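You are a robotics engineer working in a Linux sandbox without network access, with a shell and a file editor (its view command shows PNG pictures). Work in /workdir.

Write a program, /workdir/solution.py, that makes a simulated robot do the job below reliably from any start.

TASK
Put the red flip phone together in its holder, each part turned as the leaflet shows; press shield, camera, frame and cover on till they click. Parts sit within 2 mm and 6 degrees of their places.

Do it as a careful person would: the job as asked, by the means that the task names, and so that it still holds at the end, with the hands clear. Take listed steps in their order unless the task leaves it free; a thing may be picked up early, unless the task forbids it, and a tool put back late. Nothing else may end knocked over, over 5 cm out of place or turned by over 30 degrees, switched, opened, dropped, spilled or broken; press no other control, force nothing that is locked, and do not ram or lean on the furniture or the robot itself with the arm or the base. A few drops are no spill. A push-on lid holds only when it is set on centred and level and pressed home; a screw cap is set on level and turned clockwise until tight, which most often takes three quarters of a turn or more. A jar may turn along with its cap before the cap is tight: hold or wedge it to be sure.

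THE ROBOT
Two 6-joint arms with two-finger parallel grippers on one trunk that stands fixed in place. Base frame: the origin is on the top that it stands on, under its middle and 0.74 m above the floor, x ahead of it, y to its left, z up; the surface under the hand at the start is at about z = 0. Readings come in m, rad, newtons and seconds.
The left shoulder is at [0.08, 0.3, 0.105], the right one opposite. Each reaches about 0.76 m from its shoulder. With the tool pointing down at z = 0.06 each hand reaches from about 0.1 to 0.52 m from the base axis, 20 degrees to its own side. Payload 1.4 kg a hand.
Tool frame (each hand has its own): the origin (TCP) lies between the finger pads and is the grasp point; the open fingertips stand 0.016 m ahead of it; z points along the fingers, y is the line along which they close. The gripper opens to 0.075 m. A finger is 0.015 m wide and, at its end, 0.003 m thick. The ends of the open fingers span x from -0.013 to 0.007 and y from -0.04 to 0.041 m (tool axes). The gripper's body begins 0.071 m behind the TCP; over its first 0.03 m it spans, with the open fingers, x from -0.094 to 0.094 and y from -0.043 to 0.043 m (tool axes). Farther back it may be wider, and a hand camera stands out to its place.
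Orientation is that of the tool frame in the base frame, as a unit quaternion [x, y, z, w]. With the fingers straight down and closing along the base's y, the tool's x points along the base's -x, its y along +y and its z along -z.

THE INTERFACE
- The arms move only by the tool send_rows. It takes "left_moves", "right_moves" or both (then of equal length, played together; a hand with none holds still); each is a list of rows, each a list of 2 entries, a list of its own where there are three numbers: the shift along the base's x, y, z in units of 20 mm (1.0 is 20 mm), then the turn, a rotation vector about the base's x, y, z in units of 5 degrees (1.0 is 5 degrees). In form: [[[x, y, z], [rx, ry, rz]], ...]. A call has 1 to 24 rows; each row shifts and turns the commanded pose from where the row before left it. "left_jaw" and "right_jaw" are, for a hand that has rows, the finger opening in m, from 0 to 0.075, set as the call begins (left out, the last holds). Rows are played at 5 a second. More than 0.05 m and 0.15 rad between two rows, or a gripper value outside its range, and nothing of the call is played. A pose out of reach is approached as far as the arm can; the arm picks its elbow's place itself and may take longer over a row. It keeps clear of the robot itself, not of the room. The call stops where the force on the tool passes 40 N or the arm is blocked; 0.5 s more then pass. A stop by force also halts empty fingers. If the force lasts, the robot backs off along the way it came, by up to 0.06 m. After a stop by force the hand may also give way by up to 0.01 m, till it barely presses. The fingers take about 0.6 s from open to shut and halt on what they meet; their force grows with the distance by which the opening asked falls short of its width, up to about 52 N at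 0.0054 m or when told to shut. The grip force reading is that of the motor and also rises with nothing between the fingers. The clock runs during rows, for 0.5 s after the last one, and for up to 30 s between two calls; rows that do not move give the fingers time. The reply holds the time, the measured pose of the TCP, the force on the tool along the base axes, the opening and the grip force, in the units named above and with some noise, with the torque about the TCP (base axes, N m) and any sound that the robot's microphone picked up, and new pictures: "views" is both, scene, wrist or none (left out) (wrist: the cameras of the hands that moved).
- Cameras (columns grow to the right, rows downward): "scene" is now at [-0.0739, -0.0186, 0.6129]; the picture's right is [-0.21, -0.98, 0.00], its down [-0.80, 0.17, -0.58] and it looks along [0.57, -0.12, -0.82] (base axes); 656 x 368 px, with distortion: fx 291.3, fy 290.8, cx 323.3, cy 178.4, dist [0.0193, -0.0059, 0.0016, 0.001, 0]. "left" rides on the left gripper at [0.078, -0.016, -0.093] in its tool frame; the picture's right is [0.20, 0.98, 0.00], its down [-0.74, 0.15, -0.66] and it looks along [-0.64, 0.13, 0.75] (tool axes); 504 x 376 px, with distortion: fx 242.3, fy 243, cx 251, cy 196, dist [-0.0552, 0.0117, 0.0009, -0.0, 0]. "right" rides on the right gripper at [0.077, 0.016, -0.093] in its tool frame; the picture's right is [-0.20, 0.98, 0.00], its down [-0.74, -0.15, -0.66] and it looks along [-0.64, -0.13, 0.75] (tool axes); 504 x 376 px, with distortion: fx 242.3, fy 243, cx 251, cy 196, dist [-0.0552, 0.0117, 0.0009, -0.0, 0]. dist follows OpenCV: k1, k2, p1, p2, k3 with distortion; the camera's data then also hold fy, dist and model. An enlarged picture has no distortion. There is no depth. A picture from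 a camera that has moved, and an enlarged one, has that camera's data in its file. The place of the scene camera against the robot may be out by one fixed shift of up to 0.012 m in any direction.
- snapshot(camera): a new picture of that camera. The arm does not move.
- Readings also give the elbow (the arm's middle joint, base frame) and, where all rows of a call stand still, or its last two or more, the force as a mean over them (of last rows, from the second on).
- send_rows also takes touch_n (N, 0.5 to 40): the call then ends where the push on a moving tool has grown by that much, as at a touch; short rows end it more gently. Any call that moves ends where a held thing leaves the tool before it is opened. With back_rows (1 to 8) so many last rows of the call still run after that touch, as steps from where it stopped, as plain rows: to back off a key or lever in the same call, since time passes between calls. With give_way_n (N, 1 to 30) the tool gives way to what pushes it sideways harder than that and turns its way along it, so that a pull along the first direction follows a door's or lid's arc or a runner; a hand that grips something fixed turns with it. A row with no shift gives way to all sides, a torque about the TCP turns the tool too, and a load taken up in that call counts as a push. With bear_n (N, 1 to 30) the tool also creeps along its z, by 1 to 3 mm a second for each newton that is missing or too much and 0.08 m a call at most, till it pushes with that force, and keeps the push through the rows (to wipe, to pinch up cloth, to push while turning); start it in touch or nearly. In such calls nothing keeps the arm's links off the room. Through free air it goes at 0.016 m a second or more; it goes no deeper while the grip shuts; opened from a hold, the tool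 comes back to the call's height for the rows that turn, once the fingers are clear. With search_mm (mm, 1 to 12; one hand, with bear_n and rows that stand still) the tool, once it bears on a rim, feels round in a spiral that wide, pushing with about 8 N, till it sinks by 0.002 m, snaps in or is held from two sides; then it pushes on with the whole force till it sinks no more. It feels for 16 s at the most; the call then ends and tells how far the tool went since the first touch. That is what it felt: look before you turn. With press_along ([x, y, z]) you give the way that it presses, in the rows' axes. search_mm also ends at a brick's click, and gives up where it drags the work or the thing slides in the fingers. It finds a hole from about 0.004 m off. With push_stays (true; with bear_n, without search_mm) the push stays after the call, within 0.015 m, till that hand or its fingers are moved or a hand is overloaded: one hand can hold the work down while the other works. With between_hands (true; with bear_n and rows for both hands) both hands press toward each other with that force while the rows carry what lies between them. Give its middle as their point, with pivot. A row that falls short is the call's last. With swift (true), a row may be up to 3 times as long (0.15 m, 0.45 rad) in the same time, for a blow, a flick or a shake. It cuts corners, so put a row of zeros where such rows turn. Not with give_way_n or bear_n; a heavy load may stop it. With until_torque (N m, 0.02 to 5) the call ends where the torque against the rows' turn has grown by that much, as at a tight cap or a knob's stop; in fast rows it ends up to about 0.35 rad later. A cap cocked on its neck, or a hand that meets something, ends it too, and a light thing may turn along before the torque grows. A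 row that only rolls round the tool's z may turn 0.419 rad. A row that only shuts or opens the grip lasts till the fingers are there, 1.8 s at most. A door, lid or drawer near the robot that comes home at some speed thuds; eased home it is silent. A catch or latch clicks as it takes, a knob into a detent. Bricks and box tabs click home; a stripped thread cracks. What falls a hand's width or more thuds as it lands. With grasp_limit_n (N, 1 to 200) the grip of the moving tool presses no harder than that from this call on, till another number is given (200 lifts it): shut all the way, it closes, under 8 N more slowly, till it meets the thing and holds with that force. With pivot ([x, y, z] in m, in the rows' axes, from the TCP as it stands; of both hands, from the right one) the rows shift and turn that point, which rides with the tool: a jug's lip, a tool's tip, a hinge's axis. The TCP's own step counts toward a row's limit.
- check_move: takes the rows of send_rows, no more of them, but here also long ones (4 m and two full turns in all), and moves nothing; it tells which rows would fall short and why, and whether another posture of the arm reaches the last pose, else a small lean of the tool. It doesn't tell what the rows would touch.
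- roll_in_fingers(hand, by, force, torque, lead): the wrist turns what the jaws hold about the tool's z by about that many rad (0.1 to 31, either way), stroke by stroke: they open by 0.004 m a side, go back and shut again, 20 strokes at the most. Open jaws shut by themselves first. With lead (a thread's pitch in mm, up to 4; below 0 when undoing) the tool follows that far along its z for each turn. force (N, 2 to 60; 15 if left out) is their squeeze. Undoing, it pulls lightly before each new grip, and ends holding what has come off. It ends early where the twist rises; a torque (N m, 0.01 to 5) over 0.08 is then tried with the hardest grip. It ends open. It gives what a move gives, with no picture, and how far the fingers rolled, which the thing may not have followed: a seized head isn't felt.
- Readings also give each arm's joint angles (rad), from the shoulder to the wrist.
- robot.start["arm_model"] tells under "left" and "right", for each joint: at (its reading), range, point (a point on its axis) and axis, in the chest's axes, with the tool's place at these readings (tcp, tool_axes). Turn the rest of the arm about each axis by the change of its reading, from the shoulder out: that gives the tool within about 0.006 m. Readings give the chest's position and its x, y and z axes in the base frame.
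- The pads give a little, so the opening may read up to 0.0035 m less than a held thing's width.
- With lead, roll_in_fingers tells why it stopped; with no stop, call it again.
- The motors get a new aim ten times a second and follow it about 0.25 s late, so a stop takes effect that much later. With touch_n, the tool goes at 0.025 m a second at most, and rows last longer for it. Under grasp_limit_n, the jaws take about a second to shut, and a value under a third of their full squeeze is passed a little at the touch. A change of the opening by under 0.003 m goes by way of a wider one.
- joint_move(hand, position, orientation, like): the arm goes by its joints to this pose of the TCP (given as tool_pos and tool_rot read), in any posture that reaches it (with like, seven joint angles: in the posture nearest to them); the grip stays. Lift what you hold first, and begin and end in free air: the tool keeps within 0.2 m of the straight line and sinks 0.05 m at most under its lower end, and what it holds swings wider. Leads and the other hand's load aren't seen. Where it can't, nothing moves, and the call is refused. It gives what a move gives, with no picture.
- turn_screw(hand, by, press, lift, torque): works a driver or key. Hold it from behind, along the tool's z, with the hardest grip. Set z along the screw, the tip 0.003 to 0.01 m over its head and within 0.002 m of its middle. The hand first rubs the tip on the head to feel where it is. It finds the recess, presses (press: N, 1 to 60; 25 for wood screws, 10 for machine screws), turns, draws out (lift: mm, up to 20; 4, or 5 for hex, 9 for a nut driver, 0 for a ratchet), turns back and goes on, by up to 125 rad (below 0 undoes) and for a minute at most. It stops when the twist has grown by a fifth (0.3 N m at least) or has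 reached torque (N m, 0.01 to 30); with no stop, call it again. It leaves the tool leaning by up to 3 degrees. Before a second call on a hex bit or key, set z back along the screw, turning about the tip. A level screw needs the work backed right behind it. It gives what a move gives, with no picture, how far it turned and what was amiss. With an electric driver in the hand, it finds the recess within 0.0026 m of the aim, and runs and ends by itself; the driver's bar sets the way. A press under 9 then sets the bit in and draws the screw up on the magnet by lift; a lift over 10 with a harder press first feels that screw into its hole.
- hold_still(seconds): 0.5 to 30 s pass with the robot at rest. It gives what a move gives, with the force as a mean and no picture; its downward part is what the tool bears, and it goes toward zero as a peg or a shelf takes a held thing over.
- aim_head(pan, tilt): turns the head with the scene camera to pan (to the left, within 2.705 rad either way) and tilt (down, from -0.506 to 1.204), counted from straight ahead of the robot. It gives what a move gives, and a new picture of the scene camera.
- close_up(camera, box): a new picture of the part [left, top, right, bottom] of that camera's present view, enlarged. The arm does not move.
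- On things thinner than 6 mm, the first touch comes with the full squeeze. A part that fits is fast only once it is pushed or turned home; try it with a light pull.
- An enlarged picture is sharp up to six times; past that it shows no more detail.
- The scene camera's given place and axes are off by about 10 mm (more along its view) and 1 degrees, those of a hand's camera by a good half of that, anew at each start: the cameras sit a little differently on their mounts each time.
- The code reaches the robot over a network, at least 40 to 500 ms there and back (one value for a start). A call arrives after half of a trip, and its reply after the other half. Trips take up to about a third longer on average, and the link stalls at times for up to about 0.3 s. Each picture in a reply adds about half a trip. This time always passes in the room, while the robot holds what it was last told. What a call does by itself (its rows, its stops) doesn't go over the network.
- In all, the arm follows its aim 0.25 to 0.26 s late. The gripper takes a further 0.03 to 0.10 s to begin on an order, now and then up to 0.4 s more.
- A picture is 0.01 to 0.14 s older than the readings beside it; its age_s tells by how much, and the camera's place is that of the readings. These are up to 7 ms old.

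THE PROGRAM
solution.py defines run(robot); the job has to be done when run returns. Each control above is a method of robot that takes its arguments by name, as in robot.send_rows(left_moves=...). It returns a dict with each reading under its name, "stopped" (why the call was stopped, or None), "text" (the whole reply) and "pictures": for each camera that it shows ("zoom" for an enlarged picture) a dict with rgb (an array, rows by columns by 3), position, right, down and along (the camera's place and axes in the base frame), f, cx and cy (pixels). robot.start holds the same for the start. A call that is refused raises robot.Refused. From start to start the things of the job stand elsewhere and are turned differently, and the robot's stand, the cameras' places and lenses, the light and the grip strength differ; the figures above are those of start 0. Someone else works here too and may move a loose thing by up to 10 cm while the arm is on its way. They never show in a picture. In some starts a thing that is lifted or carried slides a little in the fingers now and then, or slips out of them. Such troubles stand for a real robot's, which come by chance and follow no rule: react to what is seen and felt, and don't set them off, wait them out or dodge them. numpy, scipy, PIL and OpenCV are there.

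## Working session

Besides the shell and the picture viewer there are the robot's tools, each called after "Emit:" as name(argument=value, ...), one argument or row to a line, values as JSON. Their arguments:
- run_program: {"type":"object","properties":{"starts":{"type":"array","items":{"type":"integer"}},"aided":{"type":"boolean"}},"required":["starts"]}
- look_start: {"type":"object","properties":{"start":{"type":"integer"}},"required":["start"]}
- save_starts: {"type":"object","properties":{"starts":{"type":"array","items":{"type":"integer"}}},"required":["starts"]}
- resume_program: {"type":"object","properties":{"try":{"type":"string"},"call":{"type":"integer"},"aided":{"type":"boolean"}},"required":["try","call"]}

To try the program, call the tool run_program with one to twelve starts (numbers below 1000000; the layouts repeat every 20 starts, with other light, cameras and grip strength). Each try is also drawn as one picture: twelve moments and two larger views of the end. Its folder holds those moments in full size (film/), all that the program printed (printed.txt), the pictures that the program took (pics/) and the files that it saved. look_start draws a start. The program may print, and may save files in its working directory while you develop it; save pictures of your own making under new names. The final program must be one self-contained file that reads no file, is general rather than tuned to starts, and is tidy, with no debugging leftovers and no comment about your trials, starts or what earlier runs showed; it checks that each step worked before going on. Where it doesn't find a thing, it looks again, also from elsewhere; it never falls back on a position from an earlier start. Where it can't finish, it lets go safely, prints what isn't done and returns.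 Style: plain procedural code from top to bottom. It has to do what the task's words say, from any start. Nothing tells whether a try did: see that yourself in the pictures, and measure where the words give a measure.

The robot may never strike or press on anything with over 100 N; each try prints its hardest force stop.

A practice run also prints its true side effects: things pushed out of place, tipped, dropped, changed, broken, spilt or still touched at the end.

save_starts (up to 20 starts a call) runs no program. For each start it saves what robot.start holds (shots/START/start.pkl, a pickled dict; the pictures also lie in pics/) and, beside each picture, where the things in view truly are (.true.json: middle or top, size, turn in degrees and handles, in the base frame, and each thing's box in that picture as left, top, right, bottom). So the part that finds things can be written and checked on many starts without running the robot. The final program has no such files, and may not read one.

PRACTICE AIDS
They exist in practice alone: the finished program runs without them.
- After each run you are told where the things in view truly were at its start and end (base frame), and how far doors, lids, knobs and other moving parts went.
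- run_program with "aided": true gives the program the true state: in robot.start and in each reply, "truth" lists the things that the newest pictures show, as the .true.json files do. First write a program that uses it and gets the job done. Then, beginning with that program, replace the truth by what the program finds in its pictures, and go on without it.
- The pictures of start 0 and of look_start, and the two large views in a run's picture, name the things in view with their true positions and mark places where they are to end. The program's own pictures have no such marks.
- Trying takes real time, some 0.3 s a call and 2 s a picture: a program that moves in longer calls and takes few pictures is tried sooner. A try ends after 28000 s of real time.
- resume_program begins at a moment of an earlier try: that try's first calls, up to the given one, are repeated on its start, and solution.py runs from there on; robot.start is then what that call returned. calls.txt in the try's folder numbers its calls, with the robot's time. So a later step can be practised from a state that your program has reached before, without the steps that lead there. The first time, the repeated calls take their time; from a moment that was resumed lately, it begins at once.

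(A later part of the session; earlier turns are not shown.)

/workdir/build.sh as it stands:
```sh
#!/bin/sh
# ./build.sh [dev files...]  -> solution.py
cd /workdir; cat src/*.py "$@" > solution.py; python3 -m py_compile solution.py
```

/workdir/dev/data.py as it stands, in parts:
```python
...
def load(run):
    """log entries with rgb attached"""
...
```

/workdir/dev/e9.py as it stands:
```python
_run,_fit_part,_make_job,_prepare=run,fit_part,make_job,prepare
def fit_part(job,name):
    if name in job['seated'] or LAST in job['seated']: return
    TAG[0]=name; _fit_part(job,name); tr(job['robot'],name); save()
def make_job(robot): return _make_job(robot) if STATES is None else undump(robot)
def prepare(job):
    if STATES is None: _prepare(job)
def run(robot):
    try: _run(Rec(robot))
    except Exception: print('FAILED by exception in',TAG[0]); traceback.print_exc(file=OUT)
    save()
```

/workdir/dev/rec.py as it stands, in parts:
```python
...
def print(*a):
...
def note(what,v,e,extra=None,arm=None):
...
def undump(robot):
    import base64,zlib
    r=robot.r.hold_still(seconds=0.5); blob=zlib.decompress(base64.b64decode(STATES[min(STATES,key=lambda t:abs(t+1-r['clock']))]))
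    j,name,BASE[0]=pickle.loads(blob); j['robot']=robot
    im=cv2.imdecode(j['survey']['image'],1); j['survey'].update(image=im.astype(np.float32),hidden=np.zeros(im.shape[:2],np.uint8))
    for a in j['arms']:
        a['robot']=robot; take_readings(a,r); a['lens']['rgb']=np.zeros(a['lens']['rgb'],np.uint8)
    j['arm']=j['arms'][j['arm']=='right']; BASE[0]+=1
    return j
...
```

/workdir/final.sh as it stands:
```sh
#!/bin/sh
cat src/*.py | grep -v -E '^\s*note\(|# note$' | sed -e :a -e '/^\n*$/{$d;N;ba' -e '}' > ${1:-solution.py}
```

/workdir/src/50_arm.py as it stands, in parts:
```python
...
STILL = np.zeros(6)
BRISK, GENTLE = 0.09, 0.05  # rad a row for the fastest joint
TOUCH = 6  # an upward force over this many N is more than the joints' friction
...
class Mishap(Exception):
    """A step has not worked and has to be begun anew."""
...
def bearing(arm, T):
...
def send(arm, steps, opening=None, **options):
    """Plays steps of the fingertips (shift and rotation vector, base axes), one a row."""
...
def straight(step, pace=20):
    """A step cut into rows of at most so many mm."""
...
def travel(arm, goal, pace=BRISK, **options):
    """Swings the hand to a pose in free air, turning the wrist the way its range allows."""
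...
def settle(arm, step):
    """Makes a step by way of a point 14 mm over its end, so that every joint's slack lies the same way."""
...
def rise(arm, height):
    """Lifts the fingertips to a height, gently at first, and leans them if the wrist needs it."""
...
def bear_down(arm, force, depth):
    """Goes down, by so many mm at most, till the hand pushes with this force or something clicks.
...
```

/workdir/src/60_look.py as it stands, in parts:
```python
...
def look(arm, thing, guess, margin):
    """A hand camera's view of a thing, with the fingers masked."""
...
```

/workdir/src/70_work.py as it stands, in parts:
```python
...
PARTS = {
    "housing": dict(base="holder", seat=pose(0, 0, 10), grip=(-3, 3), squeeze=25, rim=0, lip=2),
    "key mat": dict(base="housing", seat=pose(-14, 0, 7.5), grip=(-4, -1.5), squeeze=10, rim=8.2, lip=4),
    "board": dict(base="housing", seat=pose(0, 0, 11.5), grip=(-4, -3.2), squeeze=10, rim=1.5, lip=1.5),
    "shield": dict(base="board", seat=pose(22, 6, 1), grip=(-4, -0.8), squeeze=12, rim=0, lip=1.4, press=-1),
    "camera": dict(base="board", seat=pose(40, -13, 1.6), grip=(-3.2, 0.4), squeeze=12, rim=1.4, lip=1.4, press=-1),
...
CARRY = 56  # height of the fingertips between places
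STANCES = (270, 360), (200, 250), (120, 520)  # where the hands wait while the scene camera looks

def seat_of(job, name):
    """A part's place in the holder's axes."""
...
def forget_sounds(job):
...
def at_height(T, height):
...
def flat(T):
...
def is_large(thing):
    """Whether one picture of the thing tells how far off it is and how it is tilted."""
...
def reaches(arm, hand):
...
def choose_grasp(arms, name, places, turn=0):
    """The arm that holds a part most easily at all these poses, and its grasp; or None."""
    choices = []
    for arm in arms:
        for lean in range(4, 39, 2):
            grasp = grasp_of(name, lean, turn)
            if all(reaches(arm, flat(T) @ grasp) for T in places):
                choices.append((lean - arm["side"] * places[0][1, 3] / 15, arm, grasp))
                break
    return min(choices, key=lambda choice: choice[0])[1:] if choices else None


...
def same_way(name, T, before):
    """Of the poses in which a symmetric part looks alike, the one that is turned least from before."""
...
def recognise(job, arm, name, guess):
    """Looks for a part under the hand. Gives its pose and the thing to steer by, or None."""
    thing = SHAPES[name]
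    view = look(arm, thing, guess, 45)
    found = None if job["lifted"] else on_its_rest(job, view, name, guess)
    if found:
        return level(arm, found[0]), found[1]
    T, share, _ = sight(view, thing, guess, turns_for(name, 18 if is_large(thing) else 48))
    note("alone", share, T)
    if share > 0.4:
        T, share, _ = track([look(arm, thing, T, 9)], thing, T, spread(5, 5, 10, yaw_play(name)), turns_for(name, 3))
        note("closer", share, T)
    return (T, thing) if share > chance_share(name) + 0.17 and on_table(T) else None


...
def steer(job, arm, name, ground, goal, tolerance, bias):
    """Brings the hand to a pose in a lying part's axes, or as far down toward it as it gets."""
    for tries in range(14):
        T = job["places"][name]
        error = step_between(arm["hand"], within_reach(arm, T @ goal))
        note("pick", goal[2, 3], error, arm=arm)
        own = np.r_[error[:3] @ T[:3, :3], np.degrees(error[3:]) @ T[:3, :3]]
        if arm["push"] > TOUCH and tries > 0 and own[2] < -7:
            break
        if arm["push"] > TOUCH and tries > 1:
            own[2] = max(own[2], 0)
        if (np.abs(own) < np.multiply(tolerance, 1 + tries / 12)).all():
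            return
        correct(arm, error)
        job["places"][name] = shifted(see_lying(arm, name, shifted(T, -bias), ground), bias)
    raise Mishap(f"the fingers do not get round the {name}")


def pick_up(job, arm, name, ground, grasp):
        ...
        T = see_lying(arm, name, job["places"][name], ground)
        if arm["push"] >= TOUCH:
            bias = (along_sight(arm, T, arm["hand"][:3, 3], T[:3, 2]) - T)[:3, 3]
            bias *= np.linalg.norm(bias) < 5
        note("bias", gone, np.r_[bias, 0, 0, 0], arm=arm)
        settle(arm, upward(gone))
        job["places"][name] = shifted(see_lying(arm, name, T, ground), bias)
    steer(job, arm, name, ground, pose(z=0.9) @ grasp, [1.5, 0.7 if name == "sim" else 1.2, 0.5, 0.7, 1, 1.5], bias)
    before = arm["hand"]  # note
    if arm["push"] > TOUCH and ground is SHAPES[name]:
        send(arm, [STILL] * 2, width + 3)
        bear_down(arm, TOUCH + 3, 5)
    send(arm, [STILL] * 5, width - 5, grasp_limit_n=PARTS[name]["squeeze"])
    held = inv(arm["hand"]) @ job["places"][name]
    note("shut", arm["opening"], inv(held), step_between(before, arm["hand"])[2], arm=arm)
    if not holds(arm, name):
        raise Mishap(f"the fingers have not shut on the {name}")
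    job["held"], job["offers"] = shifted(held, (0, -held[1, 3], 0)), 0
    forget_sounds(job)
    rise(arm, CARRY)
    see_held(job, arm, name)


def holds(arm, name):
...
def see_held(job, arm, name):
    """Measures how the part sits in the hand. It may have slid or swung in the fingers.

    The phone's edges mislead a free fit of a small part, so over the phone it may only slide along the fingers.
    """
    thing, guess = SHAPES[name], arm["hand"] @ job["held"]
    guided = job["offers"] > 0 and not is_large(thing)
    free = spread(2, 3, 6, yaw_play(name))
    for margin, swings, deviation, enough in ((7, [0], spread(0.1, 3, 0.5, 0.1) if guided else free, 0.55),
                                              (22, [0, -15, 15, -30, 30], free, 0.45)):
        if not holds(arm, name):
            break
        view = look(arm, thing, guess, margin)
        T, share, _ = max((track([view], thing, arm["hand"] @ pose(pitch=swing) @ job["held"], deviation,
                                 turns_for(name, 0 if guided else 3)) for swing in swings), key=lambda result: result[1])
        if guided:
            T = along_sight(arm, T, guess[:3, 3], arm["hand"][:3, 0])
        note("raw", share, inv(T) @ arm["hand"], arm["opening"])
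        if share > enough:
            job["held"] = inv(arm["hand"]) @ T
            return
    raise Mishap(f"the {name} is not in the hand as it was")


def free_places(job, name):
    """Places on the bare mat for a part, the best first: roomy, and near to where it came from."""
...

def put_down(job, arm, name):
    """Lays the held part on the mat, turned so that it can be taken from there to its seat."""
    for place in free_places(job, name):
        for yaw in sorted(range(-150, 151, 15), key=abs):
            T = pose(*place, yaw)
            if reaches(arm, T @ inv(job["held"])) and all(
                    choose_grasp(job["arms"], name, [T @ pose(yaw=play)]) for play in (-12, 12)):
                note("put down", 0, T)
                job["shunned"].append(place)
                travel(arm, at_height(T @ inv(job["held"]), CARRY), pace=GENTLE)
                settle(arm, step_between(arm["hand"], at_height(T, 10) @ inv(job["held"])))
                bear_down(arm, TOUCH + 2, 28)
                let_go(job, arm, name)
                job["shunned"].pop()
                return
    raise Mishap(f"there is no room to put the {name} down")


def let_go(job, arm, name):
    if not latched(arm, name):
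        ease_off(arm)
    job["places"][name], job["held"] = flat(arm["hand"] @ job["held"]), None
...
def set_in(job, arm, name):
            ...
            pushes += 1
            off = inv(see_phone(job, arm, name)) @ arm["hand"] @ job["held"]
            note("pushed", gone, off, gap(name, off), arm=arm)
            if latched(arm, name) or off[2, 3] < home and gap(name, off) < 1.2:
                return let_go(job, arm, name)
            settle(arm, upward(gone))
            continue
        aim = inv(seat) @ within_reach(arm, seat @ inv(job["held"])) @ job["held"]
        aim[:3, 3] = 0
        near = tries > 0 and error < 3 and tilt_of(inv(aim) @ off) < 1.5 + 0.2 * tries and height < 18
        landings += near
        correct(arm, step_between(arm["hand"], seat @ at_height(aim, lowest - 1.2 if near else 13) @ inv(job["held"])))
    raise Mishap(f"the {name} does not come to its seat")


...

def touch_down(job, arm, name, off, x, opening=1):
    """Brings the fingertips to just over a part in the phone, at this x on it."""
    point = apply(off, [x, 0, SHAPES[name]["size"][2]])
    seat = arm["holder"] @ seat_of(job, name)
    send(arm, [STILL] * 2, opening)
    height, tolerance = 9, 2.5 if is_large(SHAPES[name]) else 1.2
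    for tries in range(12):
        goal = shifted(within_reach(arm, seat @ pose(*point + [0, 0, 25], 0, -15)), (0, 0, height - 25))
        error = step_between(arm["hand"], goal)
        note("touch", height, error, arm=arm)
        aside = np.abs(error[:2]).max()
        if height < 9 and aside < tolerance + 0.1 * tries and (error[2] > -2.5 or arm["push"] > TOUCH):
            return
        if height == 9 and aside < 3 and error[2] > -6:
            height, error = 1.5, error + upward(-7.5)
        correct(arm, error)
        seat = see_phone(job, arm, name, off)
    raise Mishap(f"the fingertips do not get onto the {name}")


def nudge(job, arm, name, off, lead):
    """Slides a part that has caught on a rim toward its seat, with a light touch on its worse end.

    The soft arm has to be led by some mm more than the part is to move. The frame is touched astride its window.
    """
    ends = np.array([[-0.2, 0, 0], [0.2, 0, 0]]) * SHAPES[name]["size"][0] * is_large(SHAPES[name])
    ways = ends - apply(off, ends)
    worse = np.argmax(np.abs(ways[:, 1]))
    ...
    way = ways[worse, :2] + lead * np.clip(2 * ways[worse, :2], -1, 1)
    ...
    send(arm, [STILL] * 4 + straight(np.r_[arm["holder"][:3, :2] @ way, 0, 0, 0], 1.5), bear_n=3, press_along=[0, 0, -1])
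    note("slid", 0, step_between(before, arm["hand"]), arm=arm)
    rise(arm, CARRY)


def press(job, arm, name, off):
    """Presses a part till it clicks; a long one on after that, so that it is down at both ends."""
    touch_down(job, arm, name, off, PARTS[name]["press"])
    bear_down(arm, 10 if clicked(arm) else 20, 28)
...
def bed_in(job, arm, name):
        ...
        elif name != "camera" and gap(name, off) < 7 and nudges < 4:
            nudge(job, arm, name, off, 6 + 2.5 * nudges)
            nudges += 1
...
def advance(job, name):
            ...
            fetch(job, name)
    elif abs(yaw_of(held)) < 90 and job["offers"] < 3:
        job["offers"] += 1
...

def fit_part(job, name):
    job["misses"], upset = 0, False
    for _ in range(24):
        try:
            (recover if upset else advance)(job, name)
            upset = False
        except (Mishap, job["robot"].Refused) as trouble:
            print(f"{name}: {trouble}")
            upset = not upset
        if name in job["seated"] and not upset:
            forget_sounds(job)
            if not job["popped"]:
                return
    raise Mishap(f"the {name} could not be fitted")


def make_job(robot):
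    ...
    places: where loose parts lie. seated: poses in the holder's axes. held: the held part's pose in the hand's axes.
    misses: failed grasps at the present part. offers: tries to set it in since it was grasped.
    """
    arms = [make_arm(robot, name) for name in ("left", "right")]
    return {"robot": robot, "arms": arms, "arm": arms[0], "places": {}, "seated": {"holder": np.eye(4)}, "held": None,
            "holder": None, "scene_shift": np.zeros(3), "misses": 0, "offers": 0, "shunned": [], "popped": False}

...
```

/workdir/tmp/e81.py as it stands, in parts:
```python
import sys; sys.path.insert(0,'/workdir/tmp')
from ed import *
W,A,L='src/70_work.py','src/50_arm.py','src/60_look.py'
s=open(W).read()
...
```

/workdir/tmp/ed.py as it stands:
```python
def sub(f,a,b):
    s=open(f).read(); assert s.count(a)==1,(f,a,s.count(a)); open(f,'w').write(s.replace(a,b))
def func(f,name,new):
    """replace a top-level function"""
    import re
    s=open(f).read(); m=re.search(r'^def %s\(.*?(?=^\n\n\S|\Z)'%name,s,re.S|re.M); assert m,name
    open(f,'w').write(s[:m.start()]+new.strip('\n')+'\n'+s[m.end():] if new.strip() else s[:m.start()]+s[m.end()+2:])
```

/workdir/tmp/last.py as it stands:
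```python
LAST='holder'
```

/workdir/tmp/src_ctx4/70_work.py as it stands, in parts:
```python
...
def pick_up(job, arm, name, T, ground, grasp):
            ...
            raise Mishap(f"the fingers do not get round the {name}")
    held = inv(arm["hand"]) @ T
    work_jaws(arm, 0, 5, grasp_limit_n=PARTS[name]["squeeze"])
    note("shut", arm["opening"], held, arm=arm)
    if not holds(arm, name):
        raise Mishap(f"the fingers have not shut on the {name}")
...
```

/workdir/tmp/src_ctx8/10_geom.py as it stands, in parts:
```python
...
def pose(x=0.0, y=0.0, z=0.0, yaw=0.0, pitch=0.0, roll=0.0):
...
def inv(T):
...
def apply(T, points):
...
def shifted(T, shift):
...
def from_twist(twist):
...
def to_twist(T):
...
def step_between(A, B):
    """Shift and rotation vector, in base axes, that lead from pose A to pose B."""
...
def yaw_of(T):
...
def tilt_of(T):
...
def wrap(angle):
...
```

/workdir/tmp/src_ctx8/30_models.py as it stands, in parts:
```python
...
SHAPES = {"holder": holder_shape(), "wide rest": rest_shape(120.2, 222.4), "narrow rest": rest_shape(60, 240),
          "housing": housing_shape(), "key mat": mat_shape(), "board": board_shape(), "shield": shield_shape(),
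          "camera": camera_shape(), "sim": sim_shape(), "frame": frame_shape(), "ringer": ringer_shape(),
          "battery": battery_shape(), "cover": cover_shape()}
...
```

```bash
cd /workdir && cat > tmp/e82.py <<'EOF'
import sys; sys.path.insert(0,'/workdir/tmp')
from ed import *
W,A,L='src/70_work.py','src/50_arm.py','src/60_look.py'
sub(W,'None if job["lifted"] else','None if job["trail"] else')
sub(W,'''        if arm["push"] > TOUCH and tries > 0 and own[2] < -7:
            break
''','''        if arm["push"] > TOUCH and tries > 0 and goal[2, 3] - own[2] > max(SHAPES[name]["size"][2] + 2.5, 6.5):
            job["misses"] += 1
            if job["misses"] > 3:
                job["places"][name] = same_way(name, T, T @ pose(yaw=80 * np.sign(wrap(bearing(arm, T) - yaw_of(T)))))
            break
''')
sub(W,'''    """Brings the hand to a pose in a lying part's axes, or as far down toward it as it gets."""''',
'''    """Brings the hand to a pose in a lying part's axes, or as far down toward it as it gets.

    Where something is in the fingers' way again and again, a part that looks alike crosswise is next taken so.
    """''')
sub(W,'''    job["held"], job["offers"] = shifted(held, (0, -held[1, 3], 0)), 0
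''','''    job["held"], job["offers"], job["trail"] = shifted(held, (0, -held[1, 3], 0)), 0, [job["places"][name]]
''')
func(W,'recover','''
def note_loss(job, name):
    """If the part has left the fingers, it lies under the hand or somewhere along the way that the hand came."""
    arm = job["arm"]
    if job["held"] is not None and not holds(arm, name):
        here = at_height(flat(arm["hand"] @ job["held"]), 10)
        back = to_twist(inv(here) @ flat(job["places"][name]))
        count = int(np.linalg.norm(back[:2]) / 55 + 0.7)
        job["trail"] = [here @ from_twist(back * (k + 1) / count) for k in range(count)] + [here]
        job["places"][name], job["held"] = here, None


def recover(job, name):
    """After a mishap: notes whether the part is still held, and gets the hand clear."""
    arm = job["arm"]
    send(arm, [STILL] * 2)
    note_loss(job, name)
    if job["held"] is None and arm["opening"] > 3:
        send(arm, [STILL] * 2, max(arm["opening"], SHAPES[name]["size"][1]) + 6)
    rise(arm, CARRY)
''')
func(W,'fit_part','''
def fit_part(job, name):
    job["misses"], job["trail"], upsets = 0, [], 0
    for _ in range(26):
        try:
            (recover if upsets else advance)(job, name)
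            upsets = 0
        except (Mishap, job["robot"].Refused) as trouble:
            print(f"{name}: {trouble}")
            upsets = (upsets + 1) % 3
        if name in job["seated"] and not upsets:
            forget_sounds(job)
            if not job["popped"]:
                return
    raise Mishap(f"the {name} could not be fitted")
''')
sub(W,'''    misses: failed grasps at the present part. offers: tries to set it in since it was grasped.
''','''    misses: failed grasps at the present part. offers: tries to set it in since it was grasped.
    trail: where it has been since it was lifted.
''')
sub(W,'''"scene_shift": np.zeros(3), "misses": 0, "offers": 0, "shunned": [], "popped": False}''','''"scene_shift": np.zeros(3), "misses": 0, "offers": 0, "trail": [], "shunned": [],
            "popped": False}''')
func(W,'put_down','''
def put_down(job, arm, name):
    """Lays the held part on the mat, turned so that it can be taken from there to its seat."""
    grasp = inv(job["held"])
    grasp = pose(*grasp[:3, 3], yaw_of(grasp), -np.clip(np.degrees(np.arcsin(grasp[2, 0])), -2, 38))
    for place in free_places(job, name):
        for yaw in sorted(range(-150, 151, 15), key=abs):
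            T = pose(*place, yaw)
            if reaches(arm, T @ grasp) and all(
                    choose_grasp(job["arms"], name, [T @ pose(yaw=play)]) for play in (-12, 12)):
                note("put down", 0, T)
                job["shunned"].append(place)
                travel(arm, at_height(T @ grasp, CARRY), pace=GENTLE)
                settle(arm, step_between(arm["hand"], at_height(T, 10) @ grasp))
                bear_down(arm, TOUCH + 2, 28)
                let_go(job, arm, name)
                job["shunned"].pop()
                job["misses"] = 0
                return
    raise Mishap(f"there is no room to put the {name} down")
''')
sub(W,'''        aim[:3, 3] = 0
''','''        aim[:3, 3] = 0
        if tilt_of(aim) > 15:
            raise Mishap(f"the {name} has swung too far in the fingers")
''')
sub(W,'''elif abs(yaw_of(held)) < 90 and job["offers"] < 3:''','''elif abs(yaw_of(held)) < 90 and tilt_of(held) < 42 and job["offers"] < 3:''')
EOF
python3 tmp/e82.py && cd dev && sh part.sh 037_start94 frame | grep -E "raw|set|PRINT" | sed -n 1,40p | cut -c1-75
```

```text
440 raw 0.9 [-1.7 0.1 1.5 | 0.0 -28.0 0.4] 19.2
442 raw 0.8 [-1.7 0.1 1.5 | 0.0 -28.1 0.4] 19.2
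443 set 2.3 [-0.9 2.2 22.5 | -1.8 0.6 1.2] 2.2 Fz-3 s0.8
445 raw 0.8 [-1.7 0.1 1.5 | 0.0 -28.1 0.4] 19.2
446 set 2.3 [-0.5 -2.1 6.9 | -1.0 1.1 -0.4] 2.1 Fz2 s0.8
448 raw 0.8 [-1.6 0.1 1.5 | 0.2 -28.0 0.3] 19.2
449 set 2.4 [-0.4 -1.9 3.5 | -0.5 0.4 -0.3] 1.9 Fz4 s0.7
451 raw 0.8 [-1.7 0.1 1.4 | 0.2 -30.6 0.3] 19.2
452 set 2.4 [-0.6 -0.5 3.0 | -0.4 2.9 -0.0] 0.6 Fz2 s0.7
454 raw 0.9 [-1.8 0.1 1.4 | 0.2 -31.0 0.3] 19.2
455 set 2.4 [0.1 -0.0 10.1 | -0.1 0.8 0.2] 0.1 Fz1 s0.7
457 raw 0.9 [-1.8 0.1 1.4 | 0.3 -31.1 0.3] 19.2
458 set 2.4 [0.6 -0.5 3.0 | -0.1 0.1 0.1] 0.6 Fz4 s0.7
460 raw 0.8 [-1.9 0.1 1.4 | 0.3 -34.0 0.3] 19.2
461 set 2.4 [-0.1 -0.7 2.9 | -0.3 2.8 0.1] 0.7 Fz4 s0.7
463 raw 0.9 [-1.9 0.2 1.5 | 0.3 -34.6 0.3] 19.2
464 set 2.4 [0.1 0.6 9.1 | -0.0 1.2 0.3] 0.6 Fz1 s0.7
466 raw 0.9 [-1.9 0.2 1.5 | 0.4 -34.7 0.3] 19.2
467 set 2.4 [1.0 0.3 3.0 | 0.0 -0.1 -0.0] 1.0 Fz3 s0.7
469 raw 0.2 [-4.9 0.7 5.7 | 0.2 -34.5 0.4] 18.8
470 raw 0.9 [-5.3 0.6 3.6 | 0.2 -48.6 0.4] 18.8
471 set 0.2 [2.2 -0.9 -0.1 | 0.1 14.0 0.1] 2.2 Fz4 s0.7
473 raw 0.9 [-4.8 0.5 3.4 | 0.4 -47.0 0.3] 18.8
474 set 0.5 [3.3 0.9 12.5 | 0.7 -1.7 1.0] 3.3 Fz2 s0.6
476 raw 0.9 [-4.8 0.5 3.4 | 0.4 -46.8 0.3] 18.8
477 set 0.4 [1.4 0.6 14.4 | 0.4 -1.0 0.4] 1.4 Fz2 s0.6
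479 raw 0.2 [-4.1 0.4 2.7 | 0.6 -47.3 0.2] 18.8
480 raw 0.6 [-10.6 -6.4 1.9 | 4.5 -72.4 -2.9] 18.8
482 set 2.7 [6.3 6.5 -2.1 | -4.5 24.5 1.5] 6.5 Fz4 s0.5
484 raw 0.5 [-9.7 -6.4 1.7 | 4.3 -72.4 -2.8] 18.8
486 set 2.9 [-4.0 9.8 17.6 | -1.5 4.5 2.8] 9.8 Fz29 s0.4
488 raw 0.3 [-10.1 -6.5 1.7 | 4.6 -72.7 -2.9] 18.8
489 raw 0.6 [-15.1 -5.5 -2.2 | 4.1 -93.6 -3.0] 18.8
491 set 6.8 [47.2 14.4 36.7 | 0.6 16.9 5.8] 47.2 Fz30 s0.5
491 PRINT ringer: a place is out of reach
492 PRINT ringer: a place is out of reach
493 PRINT ringer: a place is out of reach
494 PRINT ringer: there is no room to put the ringer down
495 PRINT ringer: there is no room to put the ringer down
496 PRINT ringer: there is no room to put the ringer down
```

```bash
cd /workdir && cat > tmp/e83.py <<'EOF'
import sys; sys.path.insert(0,'/workdir/tmp')
from ed import *
W,A,L='src/70_work.py','src/50_arm.py','src/60_look.py'
sub(W,'if tilt_of(aim) > 15:','if tilt_of(aim) > 15 or tilt_of(job["held"]) > MOST_LEAN + 4:')
sub(W,'tilt_of(held) < 42','tilt_of(held) < MOST_LEAN + 4')
sub(W,'-2, 38))','-2, MOST_LEAN))')
sub(W,'range(4, 39, 2)','range(4, MOST_LEAN + 1, 2)')
sub(W,'STANCES = (270','MOST_LEAN = 38  # degrees by which the fingers may lean with the gripper\'s body clear of the table\nSTANCES = (270')
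sub(W,'''        if share > enough:
            job["held"] = inv(arm["hand"]) @ T
            return''','''        held = inv(arm["hand"]) @ T
        if share > enough and abs(held[1, 3]) < 3:
            job["held"] = held
            return''')
sub(W,'''    before = arm["hand"]  # note
    send(arm, [STILL] * 4 + straight(''','''    if "press" not in PARTS[name]:
        bear_down(arm, TOUCH, 10)
    before = arm["hand"]  # note
    look(arm, SHAPES[name], arm["holder"] @ seat_of(job, name), 12)  # note
    send(arm, [STILL] * 4 + straight(''')
sub(W,'''    note("slid", 0, step_between(before, arm["hand"]), arm=arm)
''','''    note("slid", 0, step_between(before, arm["hand"]), arm=arm)
    look(arm, SHAPES[name], arm["holder"] @ seat_of(job, name), 12)  # note
''')
sub(W,'nudge(job, arm, name, off, 6 + 2.5 * nudges)','nudge(job, arm, name, off, 6 + 2.5 * nudges if "press" in part else 9 + 6 * nudges)')
EOF
python3 tmp/e83.py; ls runs/037_start91/state_* runs/037_start98/state_* runs/037_start96/state_* runs/037_start93/state_* | sed 's/.*start//;s/state_//;s/.pkl//' | tr '\n' ' '
```

```text
91/102 91/132 91/155 91/161 91/175 91/207 91/213 91/232 91/252 91/258 91/285 91/308 91/330 91/344 91/404 91/44 91/504 91/510 91/531 91/545 91/559 91/574 91/606 91/619 91/636 91/64 91/667 91/678 91/684 91/701 91/704 91/730 91/747 91/753 91/782 91/79 91/792 91/805 91/85 91/97 91/99 93/101 93/113 93/127 93/202 93/292 93/298 93/308 93/332 93/351 93/368 93/385 93/409 93/422 93/448 93/469 93/482 93/517 93/553 93/574 93/580 93/60 93/603 93/617 93/645 93/660 93/689 93/695 93/706 93/733 93/739 93/754 93/770 93/79 93/95 96/100 96/112 96/118 96/132 96/170 96/176 96/188 96/199 96/205 96/218 96/241 96/247 96/259 96/276 96/298 96/315 96/338 96/359 96/381 96/395 96/421 96/434 96/451 96/50 96/541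 96/632 96/638 96/649 96/670 96/676 96/690 96/692 96/695 96/713 96/724 96/75 96/88 98/104 98/118 98/124 98/140 98/159 98/165 98/183 98/194 98/200 98/217 98/234 98/256 98/270 98/293 98/366 98/400 98/423 98/447 98/483 98/497 98/50 98/528 98/559 98/590 98/621 98/652 98/683 98/714 98/72 98/745 98/776 98/807 98/84 98/90 
```

```bash
cd /workdir && python3 - <<'EOF'
import sys; sys.path.insert(0,'/workdir/tmp')
from ed import *
sub('dev/rec.py',"j['robot']=robot\n","j['robot']=robot\n    if LAST=='same': globals()['LAST']=name\n")
EOF
echo "LAST='same'" > tmp/last.py; python3 dev/states.py 037_start91:404 037_start98:293 037_start96:451 037_start93:127 && ./build.sh dev/rec.py tmp/states.py dev/e9.py tmp/last.py
```

```text
037_start91:404 sim  587.1
037_start98:293 sim  526.7
037_start96:451 ringer  685.7
037_start93:127 key mat  226.6
```

Emit:
resume_program(
  try="037_start93",
  call=127,
)

```text
start 93: the program ran to its end; ended at 348 s after 61 calls; force stops 0; side effects: none; picture: runs/038_start93/film.png
truly, at the start (base frame, m): flip phone housing middle [0.288, -0.138, 0.007], turned -70.0 degrees; key mat middle [0.305, 0.186, 0.015], turned -84.0 degrees; circuit board middle [0.296, 0.266, 0.015], turned -84.0 degrees; sim card middle [0.425, -0.191, 0.013], turned -90.0 degrees; ringer middle [0.426, -0.241, 0.015], turned -90.0 degrees; flat battery middle [0.426, -0.3, 0.016], turned -90.0 degrees; shield can middle [0.424, -0.098, 0.014], turned -90.0 degrees; camera module middle [0.425, -0.146, 0.016], turned -90.0 degrees; middle frame middle [0.214, 0.041, 0.005], turned -162.0 degrees; battery cover middle [0.287, 0.349, 0.015], turned -84.0 degrees; narrow parts rest middle [0.425, -0.202, 0.007], turned -90.0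 degrees; wide parts rest middle [0.296, 0.266, 0.007], turned -84.0 degrees; case hood middle [0.41, 0.565, 0.04], turned -90.0 degrees; leaflet middle [0.622, 0.016, 0.133], turned -89.0 degrees; board rest middle [0.46, 0.675, 0.007], turned -90.0 degrees; contact plate middle [0.35, 0.685, 0.007], turned -90.0 degrees
truly, at the end (base frame, m): flip phone housing middle [0.373, 0.029, 0.017], turned -90.0 degrees; key mat middle [0.357, 0.03, 0.02], turned -90.0 degrees; circuit board middle [0.296, 0.266, 0.015], turned -84.0 degrees; sim card middle [0.425, -0.191, 0.013], turned -90.0 degrees; ringer middle [0.426, -0.241, 0.015], turned -90.0 degrees; flat battery middle [0.426, -0.3, 0.016], turned -90.0 degrees; shield can middle [0.424, -0.098, 0.014], turned -90.0 degrees; camera module middle [0.425, -0.146, 0.016], turned -90.0 degrees; middle frame middle [0.214, 0.041, 0.005], turned -162.0 degrees; battery cover middle [0.287, 0.349, 0.015], turned -84.0 degrees; wide parts rest middle [0.296, 0.266, 0.007], turned -84.0 degrees; narrow parts rest middle [0.425, -0.202, 0.007], turned -90.0 degrees; case hood middle [0.41, 0.565, 0.04], turned -90.0 degrees; contact plate middle [0.35, 0.685, 0.007], turned -90.0 degrees; usb board middle [0.46, 0.675, 0.02], turned -90.0 degrees; board rest middle [0.46, 0.675, 0.007], turned -90.0 degrees
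Not fitted: board, shield, camera, sim, frame, ringer, battery, cover
```

Emit:
resume_program(
  try="037_start91",
  call=404,
)

```text
start 91: the program ran to its end; ended at 791 s after 128 calls; force stops 0; side effects: none; picture: runs/039_start91/film.png
truly, at the start (base frame, m): flip phone housing middle [0.283, -0.091, 0.007], turned -14.0 degrees; key mat middle [0.315, 0.161, 0.015], turned -68.0 degrees; circuit board middle [0.285, 0.235, 0.015], turned -68.0 degrees; sim card middle [0.454, -0.181, 0.013], turned -83.0 degrees; ringer middle [0.46, -0.231, 0.015], turned -83.0 degrees; flat battery middle [0.467, -0.289, 0.016], turned -83.0 degrees; shield can middle [0.443, -0.089, 0.014], turned -83.0 degrees; camera module middle [0.449, -0.136, 0.016], turned -83.0 degrees; middle frame middle [0.294, -0.299, 0.005], turned 68.0 degrees; battery cover middle [0.253, 0.313, 0.015], turned -68.0 degrees; narrow parts rest middle [0.456, -0.192, 0.007], turned -83.0 degrees; wide parts rest middle [0.285, 0.235, 0.007], turned -68.0 degrees; case hood middle [0.41, 0.565, 0.04], turned -90.0 degrees; leaflet middle [0.629, 0.03, 0.133], turned -90.0 degrees; contact plate middle [0.35, 0.685, 0.007], turned -90.0 degrees
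truly, at the end (base frame, m): flip phone housing middle [0.373, 0.03, 0.017], turned -90.0 degrees; circuit board middle [0.371, 0.029, 0.024], turned -90.0 degrees; sim card middle [0.34, 0.029, 0.023], turned -90.0 degrees; ringer middle [0.46, -0.231, 0.015], turned -83.0 degrees; flat battery middle [0.467, -0.289, 0.016], turned -83.0 degrees; shield can middle [0.393, 0.035, 0.024], turned -90.0 degrees; middle frame middle [0.294, -0.299, 0.005], turned 68.0 degrees; battery cover middle [0.253, 0.313, 0.015], turned -68.0 degrees; wide parts rest middle [0.285, 0.235, 0.007], turned -68.0 degrees; case hood middle [0.41, 0.565, 0.04], turned -90.0 degrees; narrow parts rest middle [0.456, -0.192, 0.007], turned -83.0 degrees; usb board middle [0.46, 0.675, 0.02], turned -90.0 degrees
sim: the fingers have not shut on the sim
Not fitted: frame, ringer, battery, cover
```

```bash
cd /workdir; for r in 038_start93 039_start91; do grep -E "result|nudge|slid|PRINT|shut" runs/$r/out.txt | sed -E 's/([0-9]\.[0-9])[0-9]/\1/g' | cut -c1-80; echo; done; cat dev/x3.py
```

```text
134 result 1.0 [-0.8 1.9 2.3 | 0.0 -0.2 -0.0] 1.9
139 nudge 0.0 [9.8 -10.9 0.0 | 0.0 0.0 0.0] Fz2 s0.8
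144 slid 0.0 [0.7 -3.8 0.0 | 1.3 1.9 -0.1] Fz5 s0.8
152 result 1.0 [-0.7 1.8 2.4 | -0.0 -0.2 -0.0] 1.9
157 nudge 0.0 [15.7 -16.8 0.0 | 0.0 0.0 0.0] Fz3 s0.8
161 slid 0.0 [6.5 -10.1 -0.1 | 1.2 2.2 -0.0] Fz6 s0.8
169 result 1.0 [-0.5 1.7 2.3 | 0.0 -0.2 -0.1] 1.7
174 nudge 0.0 [21.5 -22.7 0.0 | 0.0 0.0 0.0] Fz2 s0.8
179 slid 0.0 [16.6 -20.5 -2.0 | 0.2 1.0 -0.2] Fz3 s0.8
187 result 1.0 [0.4 0.0 0.1 | -0.0 -0.2 -0.0] 0.4
188 PRINT Not fitted: board, shield, camera, sim, frame, ringer, battery, cover

411 result 1.0 [-0.2 -2.4 1.1 | -7.0 0.8 -1.1] 2.7
418 nudge 0.0 [4.4 11.4 0.0 | 0.0 0.0 0.0] Fz2 s0.8
425 slid 0.0 [1.6 4.0 -1.0 | -1.5 0.5 0.3] Fz4 s0.8
433 result 0.9 [-0.2 -2.4 1.1 | -7.1 0.8 -1.1] 2.7
438 nudge 0.0 [7.6 17.4 0.0 | 0.0 0.0 0.0] Fz3 s0.8
444 slid 0.0 [4.2 8.7 -1.5 | -1.4 0.5 0.5] Fz4 s0.8
452 result 0.9 [-0.0 -2.2 1.0 | -7.1 0.9 -1.1] 2.5
459 nudge 0.0 [1.3 23.2 0.0 | 0.0 0.0 0.0] Fz3 s0.8
465 slid 0.0 [2.2 9.8 -1.2 | -2.4 -0.5 0.8] Fz7 s0.8
473 result 0.9 [0.2 -2.0 1.0 | -7.1 0.6 -1.1] 2.3
480 nudge 0.0 [-11.1 29.0 0.0 | 0.0 0.0 0.0] Fz2 s0.8
488 slid 0.0 [-6.0 10.6 -1.0 | -4.2 -1.2 1.1] Fz5 s0.8
496 result 1.0 [-0.1 -1.4 0.8 | -6.8 0.7 -1.0] 1.7
522 shut 18.1 [-4.5 -1.5 -1.8 | -0.8 -4.1 -0.2] -0.2 Fz4 s1.0
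522 PRINT sim: the fingers have not shut on the sim
531 result 1.0 [0.2 0.3 0.1 | 0.7 1.2 -0.4] 0.4
532 PRINT Not fitted: frame, ringer, battery, cover

from lib import *
# x3.py run first last step size
run=rundir(sys.argv[1]); a,b,s,w=map(int,sys.argv[2:6])
fs=[f for f in sorted(glob.glob(run+'/pics/*zoom.png'),key=lambda f:int(os.path.basename(f).split('_')[0])) if a<=int(os.path.basename(f).split('_')[0])<=b][::s]
ims=[]
for f in fs:
    im=cv2.imread(f)[:,:,::-1]; k=w/max(im.shape[:2]); im=cv2.resize(im,None,fx=k,fy=k,interpolation=cv2.INTER_AREA); cv2.putText(im,os.path.basename(f).split('_')[0],(3,12),0,0.45,(255,255,0)); ims.append(im)
sheet(ims,'/workdir/tmp/a.png',1400)
```

```bash
cd /workdir/dev && python3 - <<'EOF'
import pickle,glob,os,cv2,numpy as np
run='/workdir/runs/039_start91'
L=pickle.load(open(run+'/log.pkl','rb'))
fs=sorted(glob.glob(run+'/pics/*zoom.png'),key=lambda f:int(os.path.basename(f).split('_')[0]))
ims=[]
for i,l in enumerate(L):
    if 'bear_n' in l['args']:
        for k in (i-1,i+1):
            im=cv2.imread(fs[L[k]['pictures']['zoom']['n']]); s=330/im.shape[1]; im=cv2.resize(im,None,fx=s,fy=s); ims.append(np.pad(im,((0,340),(0,0),(0,0)))[:340,:330])
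cv2.imwrite('/workdir/tmp/a.png',np.vstack([np.hstack(ims[0::2]),np.hstack(ims[1::2])]))
EOF
```

```text
Traceback (most recent call last):
  File "<stdin>", line 9, in <module>
KeyError: 'zoom'
```

View /workdir/tmp/a.png

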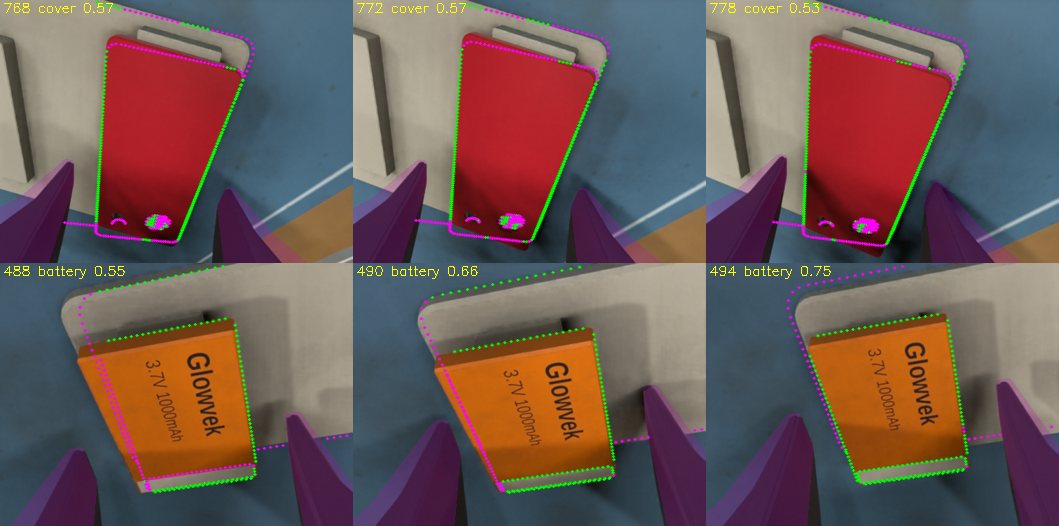

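```bash
cd /workdir/dev && cat > x16.py <<'EOF'
import sys,pickle,glob,os,cv2,numpy as np
run='/workdir/runs/'+sys.argv[1]
L=pickle.load(open(run+'/log.pkl','rb'))
fs=sorted(glob.glob(run+'/pics/*zoom.png'),key=lambda f:int(os.path.basename(f).split('_')[0]))
fs=fs[-sum('zoom' in l['pictures'] for l in L):]
ims=[]
for i,l in enumerate(L):
    if 'bear_n' in l['args']:
        for k in (i-1,i+1):
          if 'zoom' in L[k]['pictures']:
            im=cv2.imread(fs[L[k]['pictures']['zoom']['n']]); s=300/im.shape[1]; im=cv2.resize(im,None,fx=s,fy=s); ims.append(np.pad(im,((0,340),(0,0),(0,0)))[:290,:300])
cv2.imwrite('/workdir/tmp/a.png',np.vstack([np.hstack(ims[0::2]),np.hstack(ims[1::2])]))
EOF
python3 x16.py 039_start91
```

```text
(no output)
```

View /workdir/tmp/a.png

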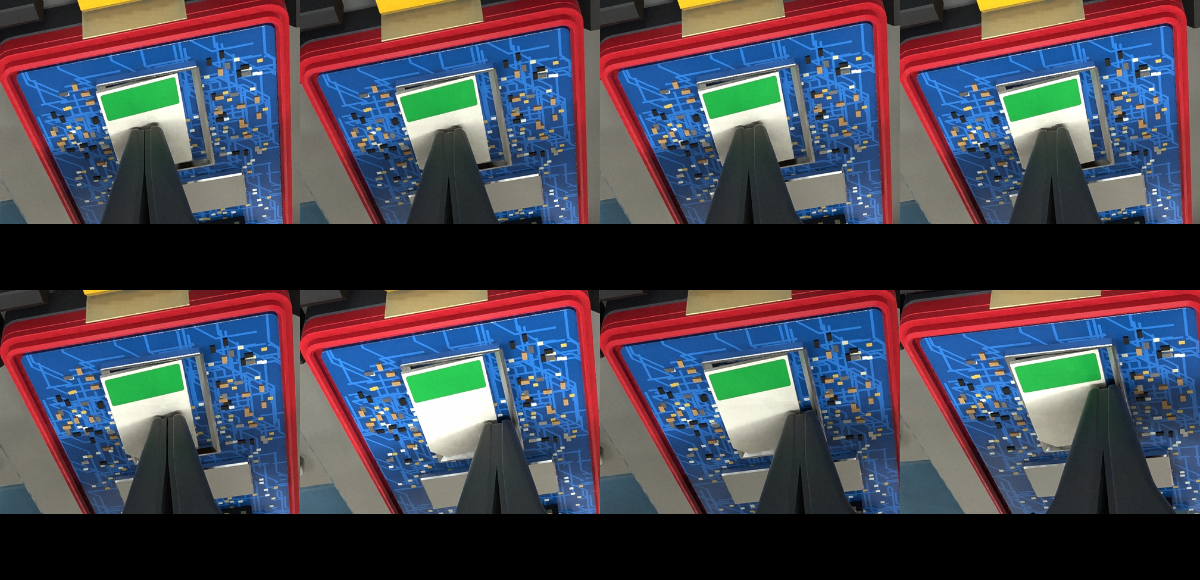

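```bash
cd /workdir && cat > tmp/e84.py <<'EOF'
import sys; sys.path.insert(0,'/workdir/tmp')
from ed import *
W,A,L='src/70_work.py','src/50_arm.py','src/60_look.py'
sub(W,'''def touch_down(job, arm, name, off, x, opening=1):
    """Brings the fingertips to just over a part in the phone, at this x on it."""
    point = apply(off, [x, 0, SHAPES[name]["size"][2]])''','''def touch_down(job, arm, name, off, where, opening=1):
    """Brings the fingertips to just over a part in the phone, at this x and y on it."""
    point = apply(off, [*where[:2], SHAPES[name]["size"][2]])''')
sub(W,'touch_down(job, arm, name, off, PARTS[name]["press"])','touch_down(job, arm, name, off, (PARTS[name]["press"], 0))')
func(W,'nudge','''
def nudge(job, arm, name, off, tries):
    """Slides a part that has caught on a rim toward its seat, with a light touch on its raised edge or its worse end.

    The soft arm has to be led by some mm more than the part is to move. The frame is touched astride its window.
    """
    size, clicks = np.array(SHAPES[name]["size"]), "press" in PARTS[name]
    if tilt_of(off) > 2.5 and not clicks:
        uphill = off[2, :2] * size[:2] / np.linalg.norm(off[2, :2] * size[:2])
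        where = uphill * (size[:2] / 2 + (-1.5 if name == "sim" else 3 - 2 * (tries % 2))) + [3 * min(uphill[0], 0), 0]
        way = -uphill * (13 + 3 * tries)
    else:
        ends = np.array([[-0.2, 0, 0], [0.2, 0, 0]]) * size[0] * is_large(SHAPES[name])
        where = max(ends, key=lambda end: abs(apply(off, end)[1]))
        way = (where - apply(off, where))[:2]
        way += (6 + 2.5 * tries if clicks else 12 + 5 * tries) * np.clip(2 * way, -1, 1)
    touch_down(job, arm, name, off, where, 39 if name == "frame" else 1)
    note("nudge", 0, np.r_[way, 0, 0, 0, 0], arm=arm)
    if not clicks:
        bear_down(arm, TOUCH - 1, 10)
    before = arm["hand"]  # note
    look(arm, SHAPES[name], arm["holder"] @ seat_of(job, name), 12)  # note
    send(arm, [STILL] * 4 + straight(np.r_[arm["holder"][:3, :2] @ way, 0, 0, 0], 1.5), bear_n=3, press_along=[0, 0, -1])
    note("slid", 0, step_between(before, arm["hand"]), arm=arm)
    look(arm, SHAPES[name], arm["holder"] @ seat_of(job, name), 12)  # note
    rise(arm, CARRY)
''')
sub(W,'nudge(job, arm, name, off, 6 + 2.5 * nudges if "press" in part else 9 + 6 * nudges)','nudge(job, arm, name, off, nudges)')
EOF
python3 tmp/e84.py; ./build.sh dev/rec.py tmp/states.py dev/e9.py tmp/last.py
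```

```text
(no output)
```

Emit:
resume_program(
  try="037_start91",
  call=404,
)

```text
start 91: the program ran to its end; ended at 630 s after 28 calls; force stops 0; side effects: none; picture: runs/040_start91/film.png
truly, at the start (base frame, m): flip phone housing middle [0.283, -0.091, 0.007], turned -14.0 degrees; key mat middle [0.315, 0.161, 0.015], turned -68.0 degrees; circuit board middle [0.285, 0.235, 0.015], turned -68.0 degrees; sim card middle [0.454, -0.181, 0.013], turned -83.0 degrees; ringer middle [0.46, -0.231, 0.015], turned -83.0 degrees; flat battery middle [0.467, -0.289, 0.016], turned -83.0 degrees; shield can middle [0.443, -0.089, 0.014], turned -83.0 degrees; camera module middle [0.449, -0.136, 0.016], turned -83.0 degrees; middle frame middle [0.294, -0.299, 0.005], turned 68.0 degrees; battery cover middle [0.253, 0.313, 0.015], turned -68.0 degrees; narrow parts rest middle [0.456, -0.192, 0.007], turned -83.0 degrees; wide parts rest middle [0.285, 0.235, 0.007], turned -68.0 degrees; case hood middle [0.41, 0.565, 0.04], turned -90.0 degrees; leaflet middle [0.629, 0.03, 0.133], turned -90.0 degrees; contact plate middle [0.35, 0.685, 0.007], turned -90.0 degrees
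truly, at the end (base frame, m): flip phone housing middle [0.373, 0.03, 0.017], turned -90.0 degrees; circuit board middle [0.371, 0.031, 0.024], turned -90.0 degrees; sim card middle [0.34, 0.031, 0.023], turned -90.0 degrees; ringer middle [0.46, -0.231, 0.015], turned -83.0 degrees; flat battery middle [0.467, -0.289, 0.016], turned -83.0 degrees; shield can middle [0.393, 0.037, 0.024], turned -90.0 degrees; middle frame middle [0.294, -0.299, 0.005], turned 68.0 degrees; battery cover middle [0.253, 0.313, 0.015], turned -68.0 degrees; wide parts rest middle [0.285, 0.235, 0.007], turned -68.0 degrees; case hood middle [0.41, 0.565, 0.04], turned -90.0 degrees; narrow parts rest middle [0.456, -0.192, 0.007], turned -83.0 degrees; contact plate middle [0.35, 0.685, 0.007], turned -90.0 degrees; usb board middle [0.46, 0.675, 0.02], turned -90.0 degrees; board rest middle [0.46, 0.675, 0.007], turned -90.0 degrees
Not fitted: frame, ringer, battery, cover
```

Emit:
resume_program(
  try="037_start96",
  call=451,
)

```text
start 96: the program ran to its end; ended at 732 s after 32 calls; force stops 0; side effects: none; picture: runs/041_start96/film.png
truly, at the start (base frame, m): flip phone housing middle [0.465, -0.303, 0.007], turned 94.0 degrees; key mat middle [0.288, 0.212, 0.015], turned -69.0 degrees; circuit board middle [0.259, 0.287, 0.015], turned -69.0 degrees; sim card middle [0.389, -0.104, 0.013], turned -95.0 degrees; ringer middle [0.385, -0.154, 0.015], turned -95.0 degrees; flat battery middle [0.379, -0.213, 0.016], turned -95.0 degrees; shield can middle [0.398, -0.012, 0.014], turned -95.0 degrees; middle frame middle [0.206, -0.039, 0.005], turned -159.0 degrees; battery cover middle [0.229, 0.365, 0.015], turned -69.0 degrees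; wide parts rest middle [0.259, 0.287, 0.007], turned -69.0 degrees; narrow parts rest middle [0.388, -0.115, 0.007], turned -95.0 degrees; leaflet middle [0.579, 0.08, 0.133], turned -90.0 degrees; case hood middle [0.36, 0.615, 0.04], turned -90.0 degrees; usb board middle [0.41, 0.725, 0.02], turned -90.0 degrees; board rest middle [0.41, 0.725, 0.007], turned -90.0 degrees
truly, at the end (base frame, m): flip phone housing middle [0.323, 0.08, 0.017], turned -90.0 degrees; circuit board middle [0.321, 0.081, 0.024], turned -90.0 degrees; sim card middle [0.29, 0.081, 0.023], turned -90.0 degrees; ringer middle [0.355, 0.09, 0.028], turned -77.0 degrees; flat battery middle [0.379, -0.213, 0.016], turned -95.0 degrees; camera module middle [0.361, 0.068, 0.026], turned -92.0 degrees; middle frame middle [0.32, 0.08, 0.026], turned -90.0 degrees; battery cover middle [0.229, 0.365, 0.015], turned -69.0 degrees; wide parts rest middle [0.259, 0.287, 0.007], turned -69.0 degrees; case hood middle [0.36, 0.615, 0.04], turned -90.0 degrees; narrow parts rest middle [0.388, -0.115, 0.007], turned -95.0 degrees; leaflet middle [0.579, 0.08, 0.133], turned -90.0 degrees
Not fitted: battery, cover
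```

```bash
cd /workdir; for r in 040_start91 041_start96; do grep -E "result|nudge|slid|PRINT|shut" runs/$r/out.txt | sed -E 's/([0-9]\.[0-9])[0-9]/\1/g' | cut -c1-80; echo; done; cd dev; python3 x16.py 041_start96; cp ../tmp/a.png ../tmp/b.png;  python3 x16.py 040_start91; python3 -c "
import cv2,numpy as np
a,b=[cv2.imread('/workdir/tmp/%s.png'%k) for k in 'ab']; cv2.imwrite('/workdir/tmp/a.png',np.hstack([a[:,:900],b[:,:600]]))"
```

```text
411 result 1.0 [-0.2 -2.4 1.2 | -7.0 0.8 -1.1] 2.7
416 nudge 0.0 [2.3 12.7 0.0 | 0.0 0.0 0.0] Fz2 s0.8
423 slid 0.0 [0.4 3.7 -1.2 | -1.9 0.2 0.4] Fz4 s0.8
431 result 1.0 [0.2 0.0 0.1 | -0.7 1.0 -0.1] 0.3
432 PRINT Not fitted: frame, ringer, battery, cover

458 result 0.8 [-2.9 0.4 2.1 | 0.0 13.8 0.0] 2.9
463 nudge 0.0 [13.0 -0.0 0.0 | 0.0 0.0 0.0] Fz2 s0.7
473 slid 0.0 [3.5 -1.0 -1.2 | -0.1 1.5 0.5] Fz5 s0.7
481 result 0.8 [0.1 -0.0 -0.1 | 0.3 -0.4 0.0] 0.1
483 PRINT Not fitted: battery, cover
```

View /workdir/tmp/a.png

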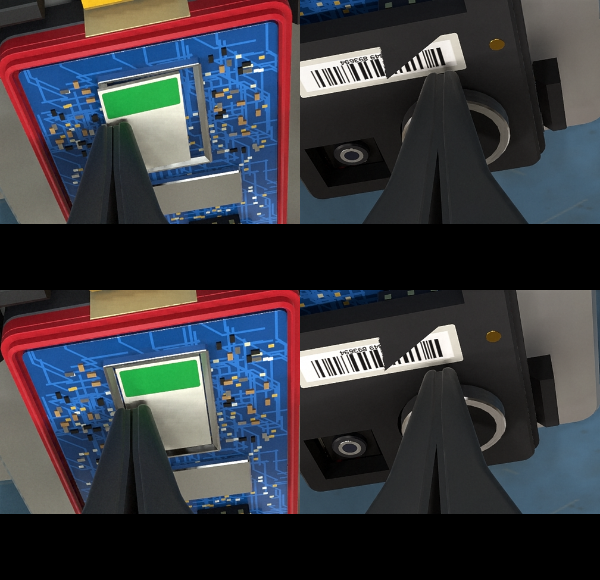

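```bash
cd /workdir
./build.sh dev/rec.py dev/e9.py && ./final.sh tmp/final.py && python3 dev/lint.py tmp/final.py
```

```text
unused local z in line
unused local tone in line
unused local side in line
unused local dx in line
unused local dy in line
unused local z in outline
unused local tone in outline
unused local side in outline
unused local step in outline
unused local x in circle
unused local y in circle
unused local radius in circle
unused local z in circle
unused local tone in circle
unused local side in circle
unused local length in make_thing
unused local width in make_thing
unused local height in make_thing
unused local layer in fit
unused local side in look
unused local left in survey
unused local top in survey
unused local height in spot
unused local turns in spot
unused local guess in sight
unused local turns in sight
unused local deviation in track
unused local job in waiting
unused local T in look_around
unused globals {'run'}
long lines [235]
```

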